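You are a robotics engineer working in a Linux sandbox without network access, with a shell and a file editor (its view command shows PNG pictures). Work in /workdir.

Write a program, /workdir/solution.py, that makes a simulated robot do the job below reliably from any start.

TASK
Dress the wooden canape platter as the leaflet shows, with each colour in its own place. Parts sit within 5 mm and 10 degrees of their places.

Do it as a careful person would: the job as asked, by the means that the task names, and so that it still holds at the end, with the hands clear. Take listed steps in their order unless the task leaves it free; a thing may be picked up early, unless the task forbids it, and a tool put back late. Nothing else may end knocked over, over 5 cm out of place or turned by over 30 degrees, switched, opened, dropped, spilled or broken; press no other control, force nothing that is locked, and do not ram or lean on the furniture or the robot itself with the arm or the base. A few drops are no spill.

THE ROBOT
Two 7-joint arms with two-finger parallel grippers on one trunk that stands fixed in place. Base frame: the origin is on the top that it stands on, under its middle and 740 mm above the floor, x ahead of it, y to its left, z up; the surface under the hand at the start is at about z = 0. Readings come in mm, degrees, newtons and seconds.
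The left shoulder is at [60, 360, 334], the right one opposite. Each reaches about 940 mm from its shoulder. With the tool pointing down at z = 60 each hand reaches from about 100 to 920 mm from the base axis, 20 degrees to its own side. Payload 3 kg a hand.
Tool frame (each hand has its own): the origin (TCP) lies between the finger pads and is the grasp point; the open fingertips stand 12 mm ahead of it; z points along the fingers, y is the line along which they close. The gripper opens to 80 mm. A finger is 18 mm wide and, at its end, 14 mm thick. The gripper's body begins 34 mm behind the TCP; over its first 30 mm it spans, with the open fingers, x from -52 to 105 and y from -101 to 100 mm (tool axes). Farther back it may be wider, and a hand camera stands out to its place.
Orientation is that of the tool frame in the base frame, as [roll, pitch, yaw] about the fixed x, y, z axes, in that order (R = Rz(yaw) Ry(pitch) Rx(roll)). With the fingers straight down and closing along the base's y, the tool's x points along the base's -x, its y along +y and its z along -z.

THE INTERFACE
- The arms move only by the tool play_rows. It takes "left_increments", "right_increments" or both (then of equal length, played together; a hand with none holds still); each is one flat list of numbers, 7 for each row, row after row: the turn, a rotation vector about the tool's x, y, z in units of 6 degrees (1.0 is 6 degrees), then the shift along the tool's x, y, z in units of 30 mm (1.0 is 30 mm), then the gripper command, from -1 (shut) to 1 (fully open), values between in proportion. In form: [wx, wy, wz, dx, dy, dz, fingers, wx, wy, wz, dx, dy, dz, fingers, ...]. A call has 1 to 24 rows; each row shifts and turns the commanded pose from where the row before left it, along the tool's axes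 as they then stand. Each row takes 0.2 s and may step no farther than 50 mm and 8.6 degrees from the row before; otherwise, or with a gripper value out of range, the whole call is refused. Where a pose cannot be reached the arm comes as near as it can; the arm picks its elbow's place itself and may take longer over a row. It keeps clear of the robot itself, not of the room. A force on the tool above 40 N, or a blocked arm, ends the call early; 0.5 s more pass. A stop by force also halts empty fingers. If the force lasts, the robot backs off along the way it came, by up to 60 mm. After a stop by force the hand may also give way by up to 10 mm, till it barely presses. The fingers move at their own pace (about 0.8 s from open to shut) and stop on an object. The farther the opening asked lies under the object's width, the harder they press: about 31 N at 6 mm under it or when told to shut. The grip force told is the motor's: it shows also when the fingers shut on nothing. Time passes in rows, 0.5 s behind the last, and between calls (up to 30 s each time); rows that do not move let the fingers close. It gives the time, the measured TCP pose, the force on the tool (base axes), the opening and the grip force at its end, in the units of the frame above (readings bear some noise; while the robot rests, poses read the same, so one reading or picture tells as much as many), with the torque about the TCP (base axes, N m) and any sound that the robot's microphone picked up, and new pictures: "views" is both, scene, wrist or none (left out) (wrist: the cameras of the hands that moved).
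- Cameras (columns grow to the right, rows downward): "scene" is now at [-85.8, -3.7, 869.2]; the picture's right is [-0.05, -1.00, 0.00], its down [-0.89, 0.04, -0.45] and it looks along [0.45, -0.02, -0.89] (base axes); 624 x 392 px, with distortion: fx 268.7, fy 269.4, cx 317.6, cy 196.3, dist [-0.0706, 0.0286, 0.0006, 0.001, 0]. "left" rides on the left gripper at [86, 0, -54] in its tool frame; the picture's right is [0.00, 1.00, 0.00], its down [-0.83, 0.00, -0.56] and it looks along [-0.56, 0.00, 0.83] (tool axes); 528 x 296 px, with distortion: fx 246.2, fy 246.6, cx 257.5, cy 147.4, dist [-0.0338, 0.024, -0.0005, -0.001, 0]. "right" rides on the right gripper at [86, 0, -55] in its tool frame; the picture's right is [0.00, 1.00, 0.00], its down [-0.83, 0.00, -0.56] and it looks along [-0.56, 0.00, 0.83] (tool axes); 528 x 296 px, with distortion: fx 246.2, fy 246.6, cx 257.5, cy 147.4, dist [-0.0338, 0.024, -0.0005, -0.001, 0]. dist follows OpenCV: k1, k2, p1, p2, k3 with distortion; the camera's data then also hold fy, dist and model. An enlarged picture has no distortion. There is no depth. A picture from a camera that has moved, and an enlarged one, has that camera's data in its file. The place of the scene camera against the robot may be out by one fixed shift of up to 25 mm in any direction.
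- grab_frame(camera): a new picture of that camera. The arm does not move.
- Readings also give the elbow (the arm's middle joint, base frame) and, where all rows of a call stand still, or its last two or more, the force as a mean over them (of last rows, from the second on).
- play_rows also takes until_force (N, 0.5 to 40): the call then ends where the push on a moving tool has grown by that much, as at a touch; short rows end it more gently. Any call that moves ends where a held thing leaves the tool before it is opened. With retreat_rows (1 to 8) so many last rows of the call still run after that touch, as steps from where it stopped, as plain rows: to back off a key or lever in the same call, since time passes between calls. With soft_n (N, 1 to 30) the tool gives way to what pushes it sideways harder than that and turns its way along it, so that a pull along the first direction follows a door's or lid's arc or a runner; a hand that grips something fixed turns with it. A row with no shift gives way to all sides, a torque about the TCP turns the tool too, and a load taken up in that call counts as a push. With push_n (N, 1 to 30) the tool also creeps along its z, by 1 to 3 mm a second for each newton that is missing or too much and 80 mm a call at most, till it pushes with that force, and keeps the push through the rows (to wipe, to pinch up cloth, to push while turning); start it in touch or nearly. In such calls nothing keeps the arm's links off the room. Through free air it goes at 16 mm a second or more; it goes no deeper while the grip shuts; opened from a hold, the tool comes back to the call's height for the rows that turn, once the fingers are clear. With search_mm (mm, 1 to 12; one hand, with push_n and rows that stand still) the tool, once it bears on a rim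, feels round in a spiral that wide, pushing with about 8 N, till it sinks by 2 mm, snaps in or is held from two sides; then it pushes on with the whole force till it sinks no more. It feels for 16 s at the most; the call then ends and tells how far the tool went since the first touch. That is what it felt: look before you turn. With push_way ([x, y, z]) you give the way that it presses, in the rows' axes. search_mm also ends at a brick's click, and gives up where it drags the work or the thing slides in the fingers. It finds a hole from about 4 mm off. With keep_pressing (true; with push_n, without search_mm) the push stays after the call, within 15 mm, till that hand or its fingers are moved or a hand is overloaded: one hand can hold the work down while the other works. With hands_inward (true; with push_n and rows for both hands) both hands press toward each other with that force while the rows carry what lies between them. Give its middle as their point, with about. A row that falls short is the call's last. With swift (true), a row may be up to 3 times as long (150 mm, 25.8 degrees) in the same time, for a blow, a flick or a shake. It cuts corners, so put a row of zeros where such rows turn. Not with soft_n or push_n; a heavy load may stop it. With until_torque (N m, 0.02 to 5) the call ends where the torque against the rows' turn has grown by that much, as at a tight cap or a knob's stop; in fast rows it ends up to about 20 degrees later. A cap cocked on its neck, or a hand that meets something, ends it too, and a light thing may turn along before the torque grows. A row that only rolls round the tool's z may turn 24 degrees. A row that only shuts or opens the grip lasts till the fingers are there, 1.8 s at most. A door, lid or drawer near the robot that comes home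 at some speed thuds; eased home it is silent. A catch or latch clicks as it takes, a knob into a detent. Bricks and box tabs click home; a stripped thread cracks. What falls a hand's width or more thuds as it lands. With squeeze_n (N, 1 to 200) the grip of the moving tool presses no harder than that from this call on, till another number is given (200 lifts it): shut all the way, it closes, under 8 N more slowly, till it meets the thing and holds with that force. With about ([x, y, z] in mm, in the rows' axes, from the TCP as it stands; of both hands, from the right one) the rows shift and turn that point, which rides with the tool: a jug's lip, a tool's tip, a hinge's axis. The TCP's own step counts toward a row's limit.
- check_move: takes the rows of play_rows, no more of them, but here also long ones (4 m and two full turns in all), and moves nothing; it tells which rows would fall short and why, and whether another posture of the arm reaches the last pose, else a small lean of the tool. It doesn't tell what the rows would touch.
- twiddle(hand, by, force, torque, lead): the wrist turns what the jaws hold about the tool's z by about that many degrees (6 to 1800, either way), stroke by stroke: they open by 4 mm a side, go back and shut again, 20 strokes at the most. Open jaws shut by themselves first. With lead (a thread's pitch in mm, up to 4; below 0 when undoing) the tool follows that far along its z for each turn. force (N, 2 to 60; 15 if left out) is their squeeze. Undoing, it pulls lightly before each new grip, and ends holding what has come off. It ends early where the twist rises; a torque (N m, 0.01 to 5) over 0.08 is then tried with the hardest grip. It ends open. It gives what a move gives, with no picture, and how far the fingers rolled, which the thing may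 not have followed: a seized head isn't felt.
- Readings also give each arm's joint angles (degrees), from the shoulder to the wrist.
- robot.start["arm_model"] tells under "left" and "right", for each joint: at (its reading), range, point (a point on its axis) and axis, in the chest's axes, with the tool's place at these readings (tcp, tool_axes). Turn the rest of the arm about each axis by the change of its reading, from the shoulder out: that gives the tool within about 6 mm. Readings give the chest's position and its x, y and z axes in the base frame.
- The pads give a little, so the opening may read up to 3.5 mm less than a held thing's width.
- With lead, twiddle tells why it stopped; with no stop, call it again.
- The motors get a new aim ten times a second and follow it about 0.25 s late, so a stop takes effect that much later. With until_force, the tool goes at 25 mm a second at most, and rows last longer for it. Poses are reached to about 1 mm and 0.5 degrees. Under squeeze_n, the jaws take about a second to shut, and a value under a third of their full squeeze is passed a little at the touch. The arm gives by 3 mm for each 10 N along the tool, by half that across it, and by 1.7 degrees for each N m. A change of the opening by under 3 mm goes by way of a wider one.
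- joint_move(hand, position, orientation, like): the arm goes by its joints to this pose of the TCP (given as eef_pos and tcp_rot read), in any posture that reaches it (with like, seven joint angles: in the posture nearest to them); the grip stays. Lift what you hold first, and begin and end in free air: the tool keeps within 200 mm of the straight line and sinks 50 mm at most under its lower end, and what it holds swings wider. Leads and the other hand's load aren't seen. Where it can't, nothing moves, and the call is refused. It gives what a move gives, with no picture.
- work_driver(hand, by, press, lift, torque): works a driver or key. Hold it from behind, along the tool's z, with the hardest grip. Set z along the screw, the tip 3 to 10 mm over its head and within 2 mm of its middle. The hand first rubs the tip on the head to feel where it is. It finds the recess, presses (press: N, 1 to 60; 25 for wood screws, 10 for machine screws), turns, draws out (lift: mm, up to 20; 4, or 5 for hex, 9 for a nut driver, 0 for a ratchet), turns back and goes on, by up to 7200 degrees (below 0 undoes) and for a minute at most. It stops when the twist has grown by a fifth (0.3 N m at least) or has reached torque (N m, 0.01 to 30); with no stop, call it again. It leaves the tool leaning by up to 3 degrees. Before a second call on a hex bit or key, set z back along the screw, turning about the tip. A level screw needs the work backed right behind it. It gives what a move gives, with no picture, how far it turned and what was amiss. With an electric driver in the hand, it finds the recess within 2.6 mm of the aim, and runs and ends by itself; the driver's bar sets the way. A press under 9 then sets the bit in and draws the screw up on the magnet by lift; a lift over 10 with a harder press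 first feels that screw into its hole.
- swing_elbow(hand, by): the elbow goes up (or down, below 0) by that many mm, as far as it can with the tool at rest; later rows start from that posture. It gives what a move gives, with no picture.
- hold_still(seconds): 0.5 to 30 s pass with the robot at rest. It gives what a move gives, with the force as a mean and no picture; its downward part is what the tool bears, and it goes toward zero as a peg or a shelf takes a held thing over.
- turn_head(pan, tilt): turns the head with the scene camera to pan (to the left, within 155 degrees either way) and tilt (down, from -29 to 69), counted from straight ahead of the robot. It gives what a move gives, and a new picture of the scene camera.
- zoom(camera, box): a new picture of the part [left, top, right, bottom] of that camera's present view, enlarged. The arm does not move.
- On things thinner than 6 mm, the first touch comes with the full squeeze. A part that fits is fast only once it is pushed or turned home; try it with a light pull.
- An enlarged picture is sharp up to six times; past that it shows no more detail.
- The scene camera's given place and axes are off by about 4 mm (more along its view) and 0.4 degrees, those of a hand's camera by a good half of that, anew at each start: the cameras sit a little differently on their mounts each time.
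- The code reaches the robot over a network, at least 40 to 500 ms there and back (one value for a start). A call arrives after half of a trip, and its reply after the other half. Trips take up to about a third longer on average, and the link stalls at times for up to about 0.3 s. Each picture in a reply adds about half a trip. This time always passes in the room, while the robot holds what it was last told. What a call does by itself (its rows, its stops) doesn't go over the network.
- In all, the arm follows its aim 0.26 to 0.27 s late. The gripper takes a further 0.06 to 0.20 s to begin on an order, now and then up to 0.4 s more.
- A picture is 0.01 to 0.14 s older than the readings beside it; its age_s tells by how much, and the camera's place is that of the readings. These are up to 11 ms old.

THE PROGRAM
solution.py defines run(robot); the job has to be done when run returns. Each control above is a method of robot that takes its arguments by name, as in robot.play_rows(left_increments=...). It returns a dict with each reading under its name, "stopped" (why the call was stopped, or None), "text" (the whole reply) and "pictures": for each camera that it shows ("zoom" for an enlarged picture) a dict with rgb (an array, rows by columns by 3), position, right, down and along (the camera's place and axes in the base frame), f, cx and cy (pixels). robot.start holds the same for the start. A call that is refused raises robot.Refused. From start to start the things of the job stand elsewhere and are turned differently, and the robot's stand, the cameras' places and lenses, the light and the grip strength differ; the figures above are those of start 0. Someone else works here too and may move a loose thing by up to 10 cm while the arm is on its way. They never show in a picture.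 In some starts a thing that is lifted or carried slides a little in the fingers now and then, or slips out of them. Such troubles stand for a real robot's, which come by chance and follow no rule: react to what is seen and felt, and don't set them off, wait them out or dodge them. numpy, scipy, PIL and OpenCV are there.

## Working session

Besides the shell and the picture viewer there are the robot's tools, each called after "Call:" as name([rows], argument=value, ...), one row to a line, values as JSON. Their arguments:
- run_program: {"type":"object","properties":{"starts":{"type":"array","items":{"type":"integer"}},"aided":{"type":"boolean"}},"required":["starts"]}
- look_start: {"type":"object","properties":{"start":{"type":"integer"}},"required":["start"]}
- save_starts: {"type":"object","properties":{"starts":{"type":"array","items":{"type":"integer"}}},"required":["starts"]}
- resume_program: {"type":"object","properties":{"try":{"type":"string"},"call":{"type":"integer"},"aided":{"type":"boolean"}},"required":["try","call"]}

Start 0 reads:
clock: 0.0
left_eef_pos: [564.6, 224.4, 294.1]
left_tcp_rot: [180.0, 0.0, -180.0]
left_ft_force: [-0.3, -0.4, -0.6]
left_wrist_torque: [-0.02, -0.01, -0.01]
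left_opening: 80.0
left_grasp_force: 0.1
left_joint angles: [10.3, -1.9, 4.8, 126.7, 0.2, 55.2, 14.9]
left_elbow: [127.6, 338.3, 654.5]
right_eef_pos: [576.0, -314.3, 319.5]
right_tcp_rot: [180.0, 0.0, -180.0]
right_ft_force: [0.7, 0.5, 0.0]
right_wrist_torque: [0.0, -0.03, -0.02]
right_opening: 80.0
right_grasp_force: 0.0
right_joint angles: [2.2, -4.2, 2.8, 125.5, 0.2, 58.7, 4.9]
right_elbow: [117.9, -352.8, 654.3]
chest position: [-0.3, 0.1, 333.9]
chest axes: [[1.0, 0.0, 0.0], [0.0, 1.0, 0.0], [0.0, 0.0, 1.0]]
head pan, tilt: [-2.9, 63.5]
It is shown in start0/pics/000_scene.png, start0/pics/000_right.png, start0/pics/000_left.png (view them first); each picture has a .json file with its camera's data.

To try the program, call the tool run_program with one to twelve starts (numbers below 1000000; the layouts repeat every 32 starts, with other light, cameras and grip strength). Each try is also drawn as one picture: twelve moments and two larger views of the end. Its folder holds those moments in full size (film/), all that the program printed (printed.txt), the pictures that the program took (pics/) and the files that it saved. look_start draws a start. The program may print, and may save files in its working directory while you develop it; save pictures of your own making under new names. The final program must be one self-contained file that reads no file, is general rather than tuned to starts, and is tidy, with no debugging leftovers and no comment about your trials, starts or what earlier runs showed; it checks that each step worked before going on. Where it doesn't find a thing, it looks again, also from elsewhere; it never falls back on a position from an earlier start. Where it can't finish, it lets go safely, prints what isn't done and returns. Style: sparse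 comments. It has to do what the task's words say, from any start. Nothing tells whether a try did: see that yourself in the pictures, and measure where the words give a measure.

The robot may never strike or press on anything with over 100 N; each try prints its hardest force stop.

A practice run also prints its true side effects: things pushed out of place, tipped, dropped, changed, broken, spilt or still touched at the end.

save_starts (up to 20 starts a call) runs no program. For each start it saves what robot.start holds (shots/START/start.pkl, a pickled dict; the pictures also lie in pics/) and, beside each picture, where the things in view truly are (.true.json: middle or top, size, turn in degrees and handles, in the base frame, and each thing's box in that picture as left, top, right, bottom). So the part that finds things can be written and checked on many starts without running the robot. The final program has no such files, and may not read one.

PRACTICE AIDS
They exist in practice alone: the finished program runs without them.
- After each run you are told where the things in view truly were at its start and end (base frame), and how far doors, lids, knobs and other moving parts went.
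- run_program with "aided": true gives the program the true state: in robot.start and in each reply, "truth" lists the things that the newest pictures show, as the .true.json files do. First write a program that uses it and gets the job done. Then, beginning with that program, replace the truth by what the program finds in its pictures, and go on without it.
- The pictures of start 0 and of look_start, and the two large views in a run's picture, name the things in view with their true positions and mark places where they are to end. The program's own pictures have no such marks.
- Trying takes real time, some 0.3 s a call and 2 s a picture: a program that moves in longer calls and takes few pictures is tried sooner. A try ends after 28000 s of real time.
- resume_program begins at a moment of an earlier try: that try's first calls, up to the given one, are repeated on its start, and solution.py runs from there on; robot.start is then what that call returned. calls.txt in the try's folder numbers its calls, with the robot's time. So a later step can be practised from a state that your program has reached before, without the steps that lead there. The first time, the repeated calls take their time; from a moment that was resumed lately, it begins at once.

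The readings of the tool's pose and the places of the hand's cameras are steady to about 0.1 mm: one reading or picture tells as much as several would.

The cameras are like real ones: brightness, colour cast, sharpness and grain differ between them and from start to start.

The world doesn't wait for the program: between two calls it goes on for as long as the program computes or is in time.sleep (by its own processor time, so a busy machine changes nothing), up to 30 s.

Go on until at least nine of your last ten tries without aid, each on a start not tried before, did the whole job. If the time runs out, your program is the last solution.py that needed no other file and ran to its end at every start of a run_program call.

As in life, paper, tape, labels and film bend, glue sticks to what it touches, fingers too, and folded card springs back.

```bash
cd /workdir; ls -laR . | head -50; for f in start0/pics/*.json; do echo $f; cat $f; echo; done; nproc; python3 -V
```

```text
.:
total 16
drwxr-xr-x  4 agent agent 4096 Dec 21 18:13 .
drwxr-xr-x 22 root  root  4096 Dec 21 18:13 ..
drwxr-xr-x  2 agent agent 4096 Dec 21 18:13 pics
drwxr-xr-x  3 agent agent 4096 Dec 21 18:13 start0

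./pics:
total 8
drwxr-xr-x 2 agent agent 4096 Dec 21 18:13 .
drwxr-xr-x 4 agent agent 4096 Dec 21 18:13 ..

./start0:
total 12
drwxr-xr-x 3 agent agent 4096 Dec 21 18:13 .
drwxr-xr-x 4 agent agent 4096 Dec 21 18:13 ..
drwxr-xr-x 2 agent agent 4096 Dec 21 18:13 pics

./start0/pics:
total 716
drwxr-xr-x 2 agent agent   4096 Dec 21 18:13 .
drwxr-xr-x 3 agent agent   4096 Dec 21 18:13 ..
-rw-r--r-- 1 agent agent    271 Jan  1  1970 000_left.json
-rw-r--r-- 1 agent agent 200299 Jan  1  1970 000_left.png
-rw-r--r-- 1 agent agent    272 Jan  1  1970 000_right.json
-rw-r--r-- 1 agent agent 175057 Jan  1  1970 000_right.png
-rw-r--r-- 1 agent agent    270 Jan  1  1970 000_scene.json
-rw-r--r-- 1 agent agent 334758 Jan  1  1970 000_scene.png
start0/pics/000_left.json
{"position": [478.9, 225.3, 348.4], "right": [0.0007, 1.0, 0.0002], "down": [0.8275, -0.0007, 0.5614], "along": [0.5614, -0.0003, -0.8275], "f": 246.2, "cx": 257.5, "cy": 147.4, "fy": 246.6, "dist": [-0.0338, 0.024, -0.0005, -0.001, 0], "model": "radial", "age_s": 0.112}
start0/pics/000_right.json
{"position": [490.7, -314.6, 373.5], "right": [0.0007, 1.0, 0.0001], "down": [0.8274, -0.0006, 0.5616], "along": [0.5616, -0.0004, -0.8274], "f": 246.2, "cx": 257.5, "cy": 147.4, "fy": 246.6, "dist": [-0.0338, 0.024, -0.0005, -0.001, 0], "model": "radial", "age_s": 0.122}
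start0/pics/000_scene.json
{"position": [-85.8, -3.7, 869.2], "right": [-0.05, -0.9987, 0.0], "down": [-0.8934, 0.0448, -0.4469], "along": [0.4464, -0.0224, -0.8946], "f": 268.7, "cx": 317.6, "cy": 196.3, "fy": 269.4, "dist": [-0.0706, 0.0286, 0.0006, 0.001, 0], "model": "radial", "age_s": 0.112}
2
Python 3.13.15
```

View /workdir/start0/pics/000_scene.png

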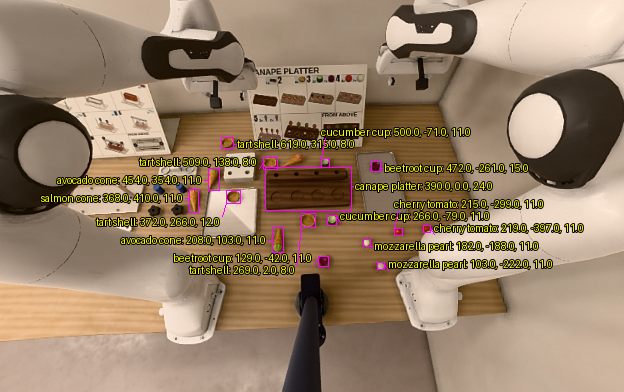

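View /workdir/start0/pics/000_right.png

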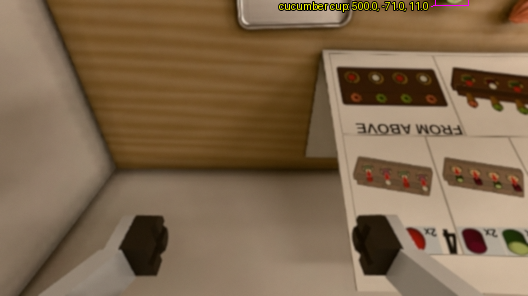

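View /workdir/start0/pics/000_left.png

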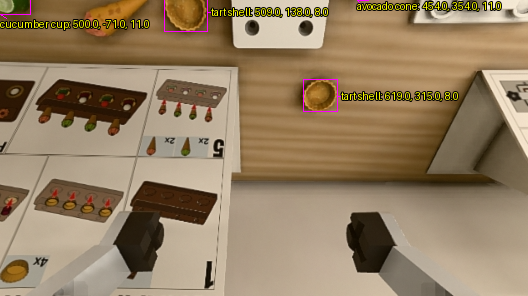

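Call:
save_starts(starts=[0,1,2,3,4,5,6,7,8,9,10,11,12,13,14,15,16,17,18,19])

```text
shots/0: start.pkl, pics/000_scene.true.json, pics/000_right.true.json, pics/000_left.true.json
shots/1: start.pkl, pics/000_scene.true.json, pics/000_right.true.json, pics/000_left.true.json
shots/2: start.pkl, pics/000_scene.true.json, pics/000_right.true.json, pics/000_left.true.json
shots/3: start.pkl, pics/000_scene.true.json, pics/000_right.true.json, pics/000_left.true.json
shots/4: start.pkl, pics/000_scene.true.json, pics/000_right.true.json, pics/000_left.true.json
shots/5: start.pkl, pics/000_scene.true.json, pics/000_right.true.json, pics/000_left.true.json
shots/6: start.pkl, pics/000_scene.true.json, pics/000_right.true.json, pics/000_left.true.json
shots/7: start.pkl, pics/000_scene.true.json, pics/000_right.true.json, pics/000_left.true.json
shots/8: start.pkl, pics/000_scene.true.json, pics/000_right.true.json, pics/000_left.true.json
shots/9: start.pkl, pics/000_scene.true.json, pics/000_right.true.json, pics/000_left.true.json
shots/10: start.pkl, pics/000_scene.true.json, pics/000_right.true.json, pics/000_left.true.json
shots/11: start.pkl, pics/000_scene.true.json, pics/000_right.true.json, pics/000_left.true.json
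shots/12: start.pkl, pics/000_scene.true.json, pics/000_right.true.json, pics/000_left.true.json
shots/13: start.pkl, pics/000_scene.true.json, pics/000_right.true.json, pics/000_left.true.json
shots/14: start.pkl, pics/000_scene.true.json, pics/000_right.true.json, pics/000_left.true.json
shots/15: start.pkl, pics/000_scene.true.json, pics/000_right.true.json, pics/000_left.true.json
shots/16: start.pkl, pics/000_scene.true.json, pics/000_right.true.json, pics/000_left.true.json
shots/17: start.pkl, pics/000_scene.true.json, pics/000_right.true.json, pics/000_left.true.json
shots/18: start.pkl, pics/000_scene.true.json, pics/000_right.true.json, pics/000_left.true.json
shots/19: start.pkl, pics/000_scene.true.json, pics/000_right.true.json, pics/000_left.true.json
```

Call:
look_start(start=1)

```text
clock: 0.0
left_eef_pos: [598.8, 40.8, 308.9]
left_tcp_rot: [-180.0, 0.0, -180.0]
left_ft_force: [-0.1, -0.3, -0.5]
left_wrist_torque: [0.01, 0.03, -0.02]
left_opening: 79.8
left_grasp_force: 0.1
left_joint angles: [26.7, 14.6, 4.3, 102.8, -1.2, 62.6, 31.5]
left_elbow: [199.9, 282.7, 618.7]
right_eef_pos: [498.4, -450.5, 277.4]
right_tcp_rot: [-180.0, 0.0, 180.0]
right_ft_force: [0.5, 0.3, 0.5]
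right_wrist_torque: [0.0, 0.02, 0.0]
right_opening: 80.0
right_grasp_force: 0.1
right_joint angles: [-12.5, -13.1, 0.9, 141.9, 0.2, 51.2, -11.9]
right_elbow: [67.6, -360.4, 660.7]
chest position: [-0.1, 0.0, 334.0]
chest axes: [[1.0, 0.0004, 0.0], [-0.0004, 1.0, 0.0], [0.0, 0.0, 1.0]]
head pan, tilt: [8.5, 63.4]
pictures: runs/002_start1/pics/000_scene.png, runs/002_start1/pics/000_right.png, runs/002_start1/pics/000_left.png
```

```bash
cd /workdir; cat shots/0/pics/000_scene.true.json; echo; python3 -c "
import pickle
d=pickle.load(open('shots/0/start.pkl','rb'))
for k,v in d.items():
    if k!='pictures': print(k, repr(v)[:2500])
for k,v in d['pictures'].items(): print(k, {a:(b.shape if a=='rgb' else b) for a,b in v.items()})
"
```

```text
{"time_s": 0.0, "things": [{"name": "canape platter", "centre": [390.0, 0.0, 24.0], "size": [300.0, 140.0, 48.0], "yaw": -90.0, "tilt": 0, "foot_top_z": [0.0, 48.0], "box": [265, 167, 351, 210]}, {"name": "tart shell", "centre": [372.0, 266.0, 12.0], "size": [50.0, 50.0, 16.0], "yaw": 42.0, "tilt": 0, "foot_top_z": [4.0, 20.0], "box": [226, 190, 240, 203]}, {"name": "beetroot cup", "centre": [129.0, -42.0, 11.0], "size": [29.0, 29.0, 22.0], "yaw": 10.0, "tilt": 0, "foot_top_z": [0.0, 22.0], "box": [318, 256, 328, 266]}, {"name": "mozzarella pearl", "centre": [103.0, -222.0, 11.0], "size": [23.0, 23.0, 22.0], "yaw": -133.0, "tilt": 0, "foot_top_z": [0.0, 22.0], "box": [377, 262, 384, 269]}, {"name": "salmon cone", "centre": [368.0, 410.0, 11.0], "size": [32.0, 32.0, 90.0], "yaw": 97.0, "tilt": 80, "foot_top_z": [-16.0, 38.0], "box": [189, 189, 198, 212]}, {"name": "tart shell", "centre": [269.0, 2.0, 8.0], "size": [50.0, 50.0, 16.0], "yaw": -27.0, "tilt": 0, "foot_top_z": [0.0, 16.0], "box": [301, 213, 315, 227]}, {"name": "cucumber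 cup", "centre": [266.0, -79.0, 11.0], "size": [29.0, 29.0, 22.0], "yaw": -154.0, "tilt": 0, "foot_top_z": [0.0, 22.0], "box": [327, 215, 336, 225]}, {"name": "cherry tomato", "centre": [219.0, -397.0, 11.0], "size": [23.0, 23.0, 22.0], "yaw": -155.0, "tilt": 0, "foot_top_z": [0.0, 22.0], "box": [423, 225, 430, 232]}, {"name": "avocado cone", "centre": [454.0, 354.0, 11.0], "size": [32.0, 32.0, 90.0], "yaw": 75.0, "tilt": 80, "foot_top_z": [-16.0, 38.0], "box": [208, 168, 219, 190]}, {"name": "tart shell", "centre": [619.0, 315.0, 8.0], "size": [50.0, 50.0, 16.0], "yaw": -90.0, "tilt": 0, "foot_top_z": [0.0, 16.0], "box": [221, 137, 233, 148]}, {"name": "beetroot cup", "centre": [472.0, -261.0, 15.0], "size": [29.0, 29.0, 22.0], "yaw": 165.0, "tilt": 0, "foot_top_z": [4.0, 26.0], "box": [371, 161, 380, 171]}, {"name": "mozzarella pearl", "centre": [182.0, -188.0, 11.0], "size": [23.0, 23.0, 22.0], "yaw": 2.0, "tilt": 0, "foot_top_z": [0.0, 22.0], "box": [363, 239, 370, 246]}, {"name": "avocado cone", "centre": [208.0, 103.0, 11.0], "size": [32.0, 32.0, 90.0], "yaw": -89.0, "tilt": 80, "foot_top_z": [-16.0, 38.0], "box": [272, 227, 283, 252]}, {"name": "tart shell", "centre": [509.0, 138.0, 8.0], "size": [50.0, 50.0, 16.0], "yaw": -20.0, "tilt": 0, "foot_top_z": [0.0, 16.0], "box": [263, 157, 277, 169]}, {"name": "cucumber cup", "centre": [500.0, -71.0, 11.0], "size": [29.0, 29.0, 22.0], "yaw": -124.0, "tilt": 0, "foot_top_z": [0.0, 22.0], "box": [321, 158, 329, 167]}, {"name": "cherry tomato", "centre": [215.0, -299.0, 11.0], "size": [23.0, 23.0, 22.0], "yaw": 99.0, "tilt": 0, "foot_top_z": [0.0, 22.0], "box": [394, 228, 402, 235]}]}
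stopped None
text 'clock: 0.0\nleft_eef_pos: [564.6, 224.4, 294.1]\nleft_tcp_rot: [180.0, 0.0, -180.0]\nleft_ft_force: [-0.3, -0.4, -0.6]\nleft_wrist_torque: [-0.02, -0.01, -0.01]\nleft_opening: 80.0\nleft_grasp_force: 0.1\nleft_joint angles: [10.3, -1.9, 4.8, 126.7, 0.2, 55.2, 14.9]\nleft_elbow: [127.6, 338.3, 654.5]\nright_eef_pos: [576.0, -314.3, 319.5]\nright_tcp_rot: [180.0, 0.0, -180.0]\nright_ft_force: [0.7, 0.5, 0.0]\nright_wrist_torque: [0.0, -0.03, -0.02]\nright_opening: 80.0\nright_grasp_force: 0.0\nright_joint angles: [2.2, -4.2, 2.8, 125.5, 0.2, 58.7, 4.9]\nright_elbow: [117.9, -352.8, 654.3]\nchest position: [-0.3, 0.1, 333.9]\nchest axes: [[1.0, 0.0, 0.0], [0.0, 1.0, 0.0], [0.0, 0.0, 1.0]]\nhead pan, tilt: [-2.9, 63.5]'
clock 0.0
left_eef_pos [564.6, 224.4, 294.1]
left_tcp_rot [180.0, 0.0, -180.0]
left_ft_force [-0.3, -0.4, -0.6]
left_wrist_torque [-0.02, -0.01, -0.01]
left_opening 80.0
left_grasp_force 0.1
left_joint angles [10.3, -1.9, 4.8, 126.7, 0.2, 55.2, 14.9]
left_elbow [127.6, 338.3, 654.5]
right_eef_pos [576.0, -314.3, 319.5]
right_tcp_rot [180.0, 0.0, -180.0]
right_ft_force [0.7, 0.5, 0.0]
right_wrist_torque [0.0, -0.03, -0.02]
right_opening 80.0
right_grasp_force 0.0
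right_joint angles [2.2, -4.2, 2.8, 125.5, 0.2, 58.7, 4.9]
right_elbow [117.9, -352.8, 654.3]
chest position [-0.3, 0.1, 333.9]
chest axes [[1.0, 0.0, 0.0], [0.0, 1.0, 0.0], [0.0, 0.0, 1.0]]
head pan, tilt [-2.9, 63.5]
arm_model {'left': {'at': [10.25, -1.87, 4.76, 126.67, 0.19, 55.2, 14.91], 'range': [[-164.0, 164.0], [-99.0, 99.0], [-164.0, 164.0], [6.0, 174.0], [-164.0, 164.0], [-33.0, 179.0], [-209.0, 119.0]], 'point': [[60.0, 360.0, 0.0], [60.0, 360.0, 0.0], [49.9, 361.8, 315.9], [129.5, 340.5, 318.5], [479.6, 247.0, 167.1], [479.6, 247.0, 167.1], [564.7, 224.4, 60.1]], 'axis': [[0.0, 0.0, -1.0], [0.178, 0.984, 0.0], [0.0321, -0.0058, -0.9995], [0.259, 0.9659, 0.0027], [-0.7935, 0.2112, 0.5708], [0.2572, 0.9664, 0.0], [0.0, -0.0001, 1.0]], 'slides': [False, False, False, False, False, False, False], 'tcp': [564.7, 224.4, -39.9], 'tool_axes': [[-1.0, -0.0001, 0.0], [-0.0001, 1.0, 0.0001], [0.0, 0.0001, -1.0]]}, 'right': {'at': [2.17, -4.22, 2.85, 125.49, 0.24, 58.73, 4.87], 'range': [[-164.0, 164.0], [-99.0, 99.0], [-164.0, 164.0], [6.0, 174.0], [-164.0, 164.0], [-33.0, 179.0], [-209.0, 119.0]], 'point': [[60.0, -360.0, 0.0], [60.0, -360.0, 0.0], [36.7, -360.9, 315.2], [118.7, -353.7, 321.2], [488.4, -321.8, 192.4], [488.4, -321.8, 192.4], [576.1, -314.3, 85.4]], 'axis': [[0.0, 0.0, 1.0], [-0.0378, 0.9993, 0.0], [-0.0736, -0.0028, 0.9973], [-0.0873, 0.9962, -0.0037], [0.8516, 0.0727, -0.519], [-0.0851, 0.9964, 0.0], [0.0, 0.0, -1.0]], 'slides': [False, False, False, False, False, False, False], 'tcp': [576.1, -314.3, -14.6], 'tool_axes': [[-1.0, -0.0001, 0.0], [-0.0001, 1.0, 0.0], [0.0, 0.0, -1.0]]}}
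scene {'position': array([-85.8,  -3.7, 869.2]), 'right': array([-0.05  , -0.9987,  0.    ]), 'down': array([-0.8934,  0.0448, -0.4469]), 'along': array([ 0.4464, -0.0224, -0.8946]), 'f': 268.7, 'cx': 317.6, 'cy': 196.3, 'fy': 269.4, 'dist': array([-0.0706,  0.0286,  0.0006,  0.001 ,  0.    ]), 'model': 'radial', 'age_s': 0.112, 'rgb': (392, 624, 3)}
right {'position': array([ 490.7, -314.6,  373.5]), 'right': array([7.e-04, 1.e+00, 1.e-04]), 'down': array([ 8.274e-01, -6.000e-04,  5.616e-01]), 'along': array([ 5.616e-01, -4.000e-04, -8.274e-01]), 'f': 246.2, 'cx': 257.5, 'cy': 147.4, 'fy': 246.6, 'dist': array([-0.0338,  0.024 , -0.0005, -0.001 ,  0.    ]), 'model': 'radial', 'age_s': 0.122, 'rgb': (296, 528, 3)}
left {'position': array([478.9, 225.3, 348.4]), 'right': array([7.e-04, 1.e+00, 2.e-04]), 'down': array([ 8.275e-01, -7.000e-04,  5.614e-01]), 'along': array([ 5.614e-01, -3.000e-04, -8.275e-01]), 'f': 246.2, 'cx': 257.5, 'cy': 147.4, 'fy': 246.6, 'dist': array([-0.0338,  0.024 , -0.0005, -0.001 ,  0.    ]), 'model': 'radial', 'age_s': 0.112, 'rgb': (296, 528, 3)}
```

View /workdir/runs/002_start1/pics/000_scene.png

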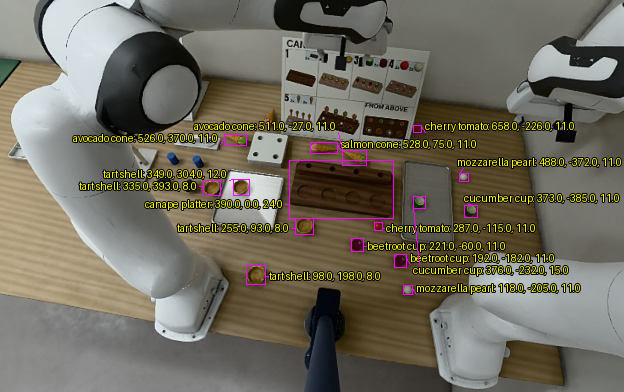

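Call:
save_starts(starts=[20,21,22,23,24,25,26,27,28,29,30,31,32,33,34,35])

```text
shots/20: start.pkl, pics/000_scene.true.json, pics/000_right.true.json, pics/000_left.true.json
shots/21: start.pkl, pics/000_scene.true.json, pics/000_right.true.json, pics/000_left.true.json
shots/22: start.pkl, pics/000_scene.true.json, pics/000_right.true.json, pics/000_left.true.json
shots/23: start.pkl, pics/000_scene.true.json, pics/000_right.true.json, pics/000_left.true.json
shots/24: start.pkl, pics/000_scene.true.json, pics/000_right.true.json, pics/000_left.true.json
shots/25: start.pkl, pics/000_scene.true.json, pics/000_right.true.json, pics/000_left.true.json
shots/26: start.pkl, pics/000_scene.true.json, pics/000_right.true.json, pics/000_left.true.json
shots/27: start.pkl, pics/000_scene.true.json, pics/000_right.true.json, pics/000_left.true.json
shots/28: start.pkl, pics/000_scene.true.json, pics/000_right.true.json, pics/000_left.true.json
shots/29: start.pkl, pics/000_scene.true.json, pics/000_right.true.json, pics/000_left.true.json
shots/30: start.pkl, pics/000_scene.true.json, pics/000_right.true.json, pics/000_left.true.json
shots/31: start.pkl, pics/000_scene.true.json, pics/000_right.true.json, pics/000_left.true.json
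shots/32: start.pkl, pics/000_scene.true.json, pics/000_right.true.json, pics/000_left.true.json
shots/33: start.pkl, pics/000_scene.true.json, pics/000_right.true.json, pics/000_left.true.json
shots/34: start.pkl, pics/000_scene.true.json, pics/000_right.true.json, pics/000_left.true.json
shots/35: start.pkl, pics/000_scene.true.json, pics/000_right.true.json, pics/000_left.true.json
```

```bash
cd /workdir; mkdir -p tmp; cat > tmp/mont.py <<'E'
import pickle, numpy as np, json
from PIL import Image, ImageDraw
for g in range(0,20,6):
    ims=[]
    W=Image.new('RGB',(624*3,392*2))
    for i in range(6):
        s=g+i
        try: d=pickle.load(open(f'shots/{s}/start.pkl','rb'))
        except: continue
        im=Image.fromarray(d['pictures']['scene']['rgb']); ImageDraw.Draw(im).text((5,5),str(s),fill='red')
        W.paste(im,(624*(i%3),392*(i//3)))
    W.save(f'tmp/m{g}.png')
for s in range(20):
    t=json.load(open(f'shots/{s}/pics/000_scene.true.json'))['things']
    d=pickle.load(open(f'shots/{s}/start.pkl','rb'))
    print(s,len(t),[ (x['centre'],x['yaw'],x['size']) for x in t if 'platter' in x['name']], d['pictures']['scene']['position'], d['head pan, tilt'], d['left_eef_pos'], d['right_eef_pos'], d['chest position'])
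E
python3 tmp/mont.py; python3 -c "import torch" ; pip list 2>/dev/null; free -g
```

```text
0 16 [([390.0, 0.0, 24.0], -90.0, [300.0, 140.0, 48.0])] [-85.8  -3.7 869.2] [-2.9, 63.5] [564.6, 224.4, 294.1] [576.0, -314.3, 319.5] [-0.3, 0.1, 333.9]
1 16 [([390.0, 0.0, 24.0], -90.0, [300.0, 140.0, 48.0])] [-86.5  11.  869.2] [8.5, 63.4] [598.8, 40.8, 308.9] [498.4, -450.5, 277.4] [-0.1, 0.0, 334.0]
2 16 [([390.0, -100.0, 24.0], -90.0, [300.0, 140.0, 48.0])] [-84.6  -7.8 870.4] [-5.9, 62.5] [518.9, 89.4, 334.0] [499.7, -486.7, 338.5] [0.2, 0.1, 333.9]
3 16 [([390.0, 50.0, 24.0], -90.0, [300.0, 140.0, 48.0])] [-83.6  10.  871.4] [7.5, 61.8] [508.7, 329.9, 304.1] [637.6, -171.6, 266.4] [0.1, -0.0, 334.0]
4 16 [([348.0, 28.0, 24.0], -176.0, [300.0, 140.0, 48.0])] [-84.2   7.9 870.7] [6.0, 62.3] [571.9, 176.8, 298.8] [470.1, -257.9, 320.0] [-0.1, -0.1, 334.0]
5 16 [([390.0, 0.0, 24.0], -90.0, [300.0, 140.0, 48.0])] [-8.610e+01 -4.000e-01  8.689e+02] [-0.3, 63.7] [561.1, 228.7, 255.2] [553.4, -286.6, 335.9] [0.0, -0.0, 333.9]
6 16 [([354.0, -350.0, 24.0], -92.0, [300.0, 140.0, 48.0])] [-95.4 -35.8 868.8] [-29.0, 63.7] [554.5, -76.3, 348.9] [321.0, -461.7, 345.3] [-0.0, 0.0, 334.1]
7 16 [([368.0, -78.0, 24.0], 150.0, [300.0, 140.0, 48.0])] [-84.5  -6.8 870.4] [-5.1, 62.5] [676.3, 40.1, 292.8] [378.7, -403.9, 263.1] [-0.1, 0.2, 334.1]
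8 16 [([370.0, -106.0, 24.0], -179.0, [300.0, 140.0, 48.0])] [-87.9 -16.6 869. ] [-13.0, 63.7] [602.9, 96.7, 351.1] [409.1, -412.1, 317.0] [0.0, -0.1, 334.1]
9 16 [([399.0, -100.0, 24.0], -88.0, [300.0, 140.0, 48.0])] [-86.5  -9.3 868.9] [-7.2, 63.6] [655.1, 156.0, 320.6] [542.7, -345.9, 286.9] [0.0, 0.2, 334.0]
10 16 [([386.0, 7.0, 24.0], -90.0, [300.0, 140.0, 48.0])] [-84.4  -1.7 870.2] [-1.3, 62.6] [641.9, 134.6, 342.4] [556.2, -294.5, 272.0] [0.2, 0.0, 334.2]
11 16 [([381.0, 10.0, 24.0], -87.0, [300.0, 140.0, 48.0])] [-83.6   5.9 871.1] [4.4, 62.0] [561.2, 270.1, 283.3] [509.0, -165.6, 305.0] [0.1, 0.1, 334.0]
12 16 [([379.0, -102.0, 24.0], -89.0, [300.0, 140.0, 48.0])] [-84.6  -6.9 870.3] [-5.2, 62.6] [553.2, 102.5, 283.1] [505.3, -350.6, 338.8] [-0.0, 0.1, 333.9]
13 16 [([365.0, -104.0, 24.0], -91.0, [300.0, 140.0, 48.0])] [-88.6 -14.9 868.1] [-11.7, 64.3] [576.5, 131.6, 292.5] [536.4, -268.7, 320.5] [-0.2, -0.1, 333.8]
14 16 [([290.0, -600.0, 24.0], -90.0, [300.0, 140.0, 48.0])] [-107.   -53.7  870. ] [-45.4, 62.8] [601.5, -95.0, 282.9] [69.3, -779.7, 334.0] [-0.1, 0.1, 334.0]
15 16 [([390.0, 0.0, 24.0], -90.0, [300.0, 140.0, 48.0])] [-82.    2.1 872.3] [1.6, 61.1] [521.7, 308.7, 307.7] [556.6, -174.5, 263.8] [-0.1, -0.0, 334.0]
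16 16 [([390.0, -100.0, 24.0], -90.0, [300.0, 140.0, 48.0])] [-91.1 -19.1 867. ] [-15.5, 65.2] [620.9, 274.0, 354.2] [478.2, -212.4, 297.6] [0.1, -0.0, 334.0]
17 16 [([335.0, 7.0, 24.0], -180.0, [300.0, 140.0, 48.0])] [-83.3   6.2 871.4] [4.6, 61.8] [633.9, 278.0, 250.2] [578.2, -249.2, 318.7] [-0.0, -0.0, 333.9]
18 16 [([390.0, 0.0, 24.0], -103.0, [300.0, 140.0, 48.0])] [-90.3  -8.2 866.1] [-6.7, 66.0] [471.7, 211.8, 327.6] [565.6, -284.1, 274.8] [0.2, 0.0, 334.0]
19 16 [([390.0, -400.0, 24.0], -90.0, [300.0, 140.0, 48.0])] [-86.7 -39.4 877. ] [-28.2, 57.8] [551.9, -94.8, 274.4] [68.9, -779.7, 311.7] [-0.0, -0.0, 334.1]
               total        used        free      shared  buff/cache   available
Mem:               3           0           3           0           0           3
Swap:              0           0           0Traceback (most recent call last):
  File "<string>", line 1, in <module>
    import torch
ModuleNotFoundError: No module named 'torch'
```

```bash
cd /workdir; sed -i 's/range(0,20,6)/range(0,36,6)/; s/for s in range(20)/for s in range(20,36)/' tmp/mont.py; python3 tmp/mont.py; python3 -c "
import cv2, scipy, numpy, PIL; print(cv2.__version__, scipy.__version__, numpy.__version__, PIL.__version__)
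import pkgutil; print([m.name for m in pkgutil.iter_modules() if 'site-packages' in str(m.module_finder)])"; which gcc g++ cc
```

```text
20 16 [([395.0, -102.0, 24.0], -88.0, [300.0, 140.0, 48.0])] [-90.1 -13.4 866.7] [-10.8, 65.4] [659.5, 149.6, 328.3] [405.5, -342.9, 309.7] [-0.1, -0.1, 334.0]
21 16 [([390.0, 0.0, 24.0], -90.0, [300.0, 140.0, 48.0])] [-8.420e+01  8.000e-01  8.704e+02] [0.5, 62.5] [534.2, 159.3, 334.7] [548.3, -357.9, 319.7] [0.0, -0.1, 334.0]
22 16 [([390.0, -200.0, 24.0], -90.0, [300.0, 140.0, 48.0])] [-86.9 -11.  868.9] [-8.5, 63.7] [550.2, -103.3, 305.1] [360.8, -451.3, 346.4] [-0.1, 0.1, 334.1]
23 16 [([378.0, -94.0, 24.0], -96.0, [300.0, 140.0, 48.0])] [-88.9 -13.3 867.6] [-10.5, 64.6] [539.9, 81.5, 313.9] [482.4, -284.9, 265.3] [-0.1, -0.1, 334.0]
24 16 [([263.0, -6.0, 24.0], 166.0, [300.0, 140.0, 48.0])] [-89.8  10.  866.6] [8.2, 65.5] [544.1, 25.0, 315.1] [360.9, -396.6, 340.2] [0.1, -0.0, 334.0]
25 16 [([412.0, 12.0, 24.0], -93.0, [300.0, 140.0, 48.0])] [-83.5   7.2 871.3] [5.4, 61.9] [565.3, 359.8, 326.1] [547.8, -115.3, 292.8] [-0.1, 0.0, 334.0]
26 16 [([390.0, 50.0, 24.0], -90.0, [300.0, 140.0, 48.0])] [-85.7  -7.1 869.4] [-5.5, 63.3] [512.5, 277.6, 319.1] [538.8, -149.7, 305.1] [-0.2, -0.0, 334.0]
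27 16 [([370.0, -97.0, 24.0], -94.0, [300.0, 140.0, 48.0])] [-81.4  -6.7 873.1] [-4.9, 60.6] [652.5, 112.6, 271.7] [433.0, -348.2, 288.1] [0.0, -0.0, 334.1]
28 16 [([273.0, -105.0, 24.0], 58.0, [300.0, 140.0, 48.0])] [-86.1  -2.6 868.9] [-1.9, 63.6] [590.3, -19.0, 322.8] [503.7, -440.2, 345.1] [0.0, 0.0, 333.9]
29 16 [([380.0, -11.0, 24.0], -90.0, [300.0, 140.0, 48.0])] [-8.550e+01  5.000e-01  8.693e+02] [0.3, 63.4] [650.6, 219.3, 254.7] [612.5, -262.4, 342.8] [-0.1, 0.0, 334.1]
30 16 [([390.0, 0.0, 24.0], -90.0, [300.0, 140.0, 48.0])] [-82.2   1.7 872.1] [1.3, 61.3] [656.8, 159.8, 252.8] [467.3, -237.1, 325.6] [0.1, -0.0, 334.1]
31 16 [([273.0, -158.0, 24.0], 0.0, [300.0, 140.0, 48.0])] [-81.6  -2.8 872.7] [-2.0, 60.8] [557.6, 47.8, 356.0] [529.7, -417.4, 329.0] [0.1, -0.0, 334.1]
32 16 [([390.0, 0.0, 24.0], -90.0, [300.0, 140.0, 48.0])] [-86.8  -2.2 868.3] [-1.7, 64.1] [663.6, 158.0, 280.1] [491.1, -305.7, 283.9] [0.0, 0.1, 334.0]
33 16 [([390.0, 0.0, 24.0], -90.0, [300.0, 140.0, 48.0])] [-85.5   7.6 869.7] [5.8, 63.1] [556.6, 57.9, 268.7] [501.2, -463.7, 303.3] [0.1, -0.1, 334.0]
34 16 [([390.0, -100.0, 24.0], -90.0, [300.0, 140.0, 48.0])] [-84.5   3.  870.2] [2.3, 62.7] [602.6, 87.6, 296.3] [479.9, -456.9, 319.9] [0.0, -0.0, 334.0]
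35 16 [([390.0, 50.0, 24.0], -90.0, [300.0, 140.0, 48.0])] [-84.2   7.7 870.8] [5.8, 62.2] [576.4, 383.0, 334.7] [641.1, -107.8, 248.3] [0.0, 0.1, 334.0]
4.12.0 1.16.1 2.3.5 12.3.0
['OpenGL', 'PIL', 'absl', 'etils', 'fsspec', 'glfw', 'importlib_resources', 'mujoco', 'numpy', 'scipy', 'typing_extensions', 'zipp']which: no gcc in (/usr/local/sbin:/usr/local/bin:/usr/sbin:/usr/bin:/sbin:/bin)
which: no g++ in (/usr/local/sbin:/usr/local/bin:/usr/sbin:/usr/bin:/sbin:/bin)
which: no cc in (/usr/local/sbin:/usr/local/bin:/usr/sbin:/usr/bin:/sbin:/bin)
```

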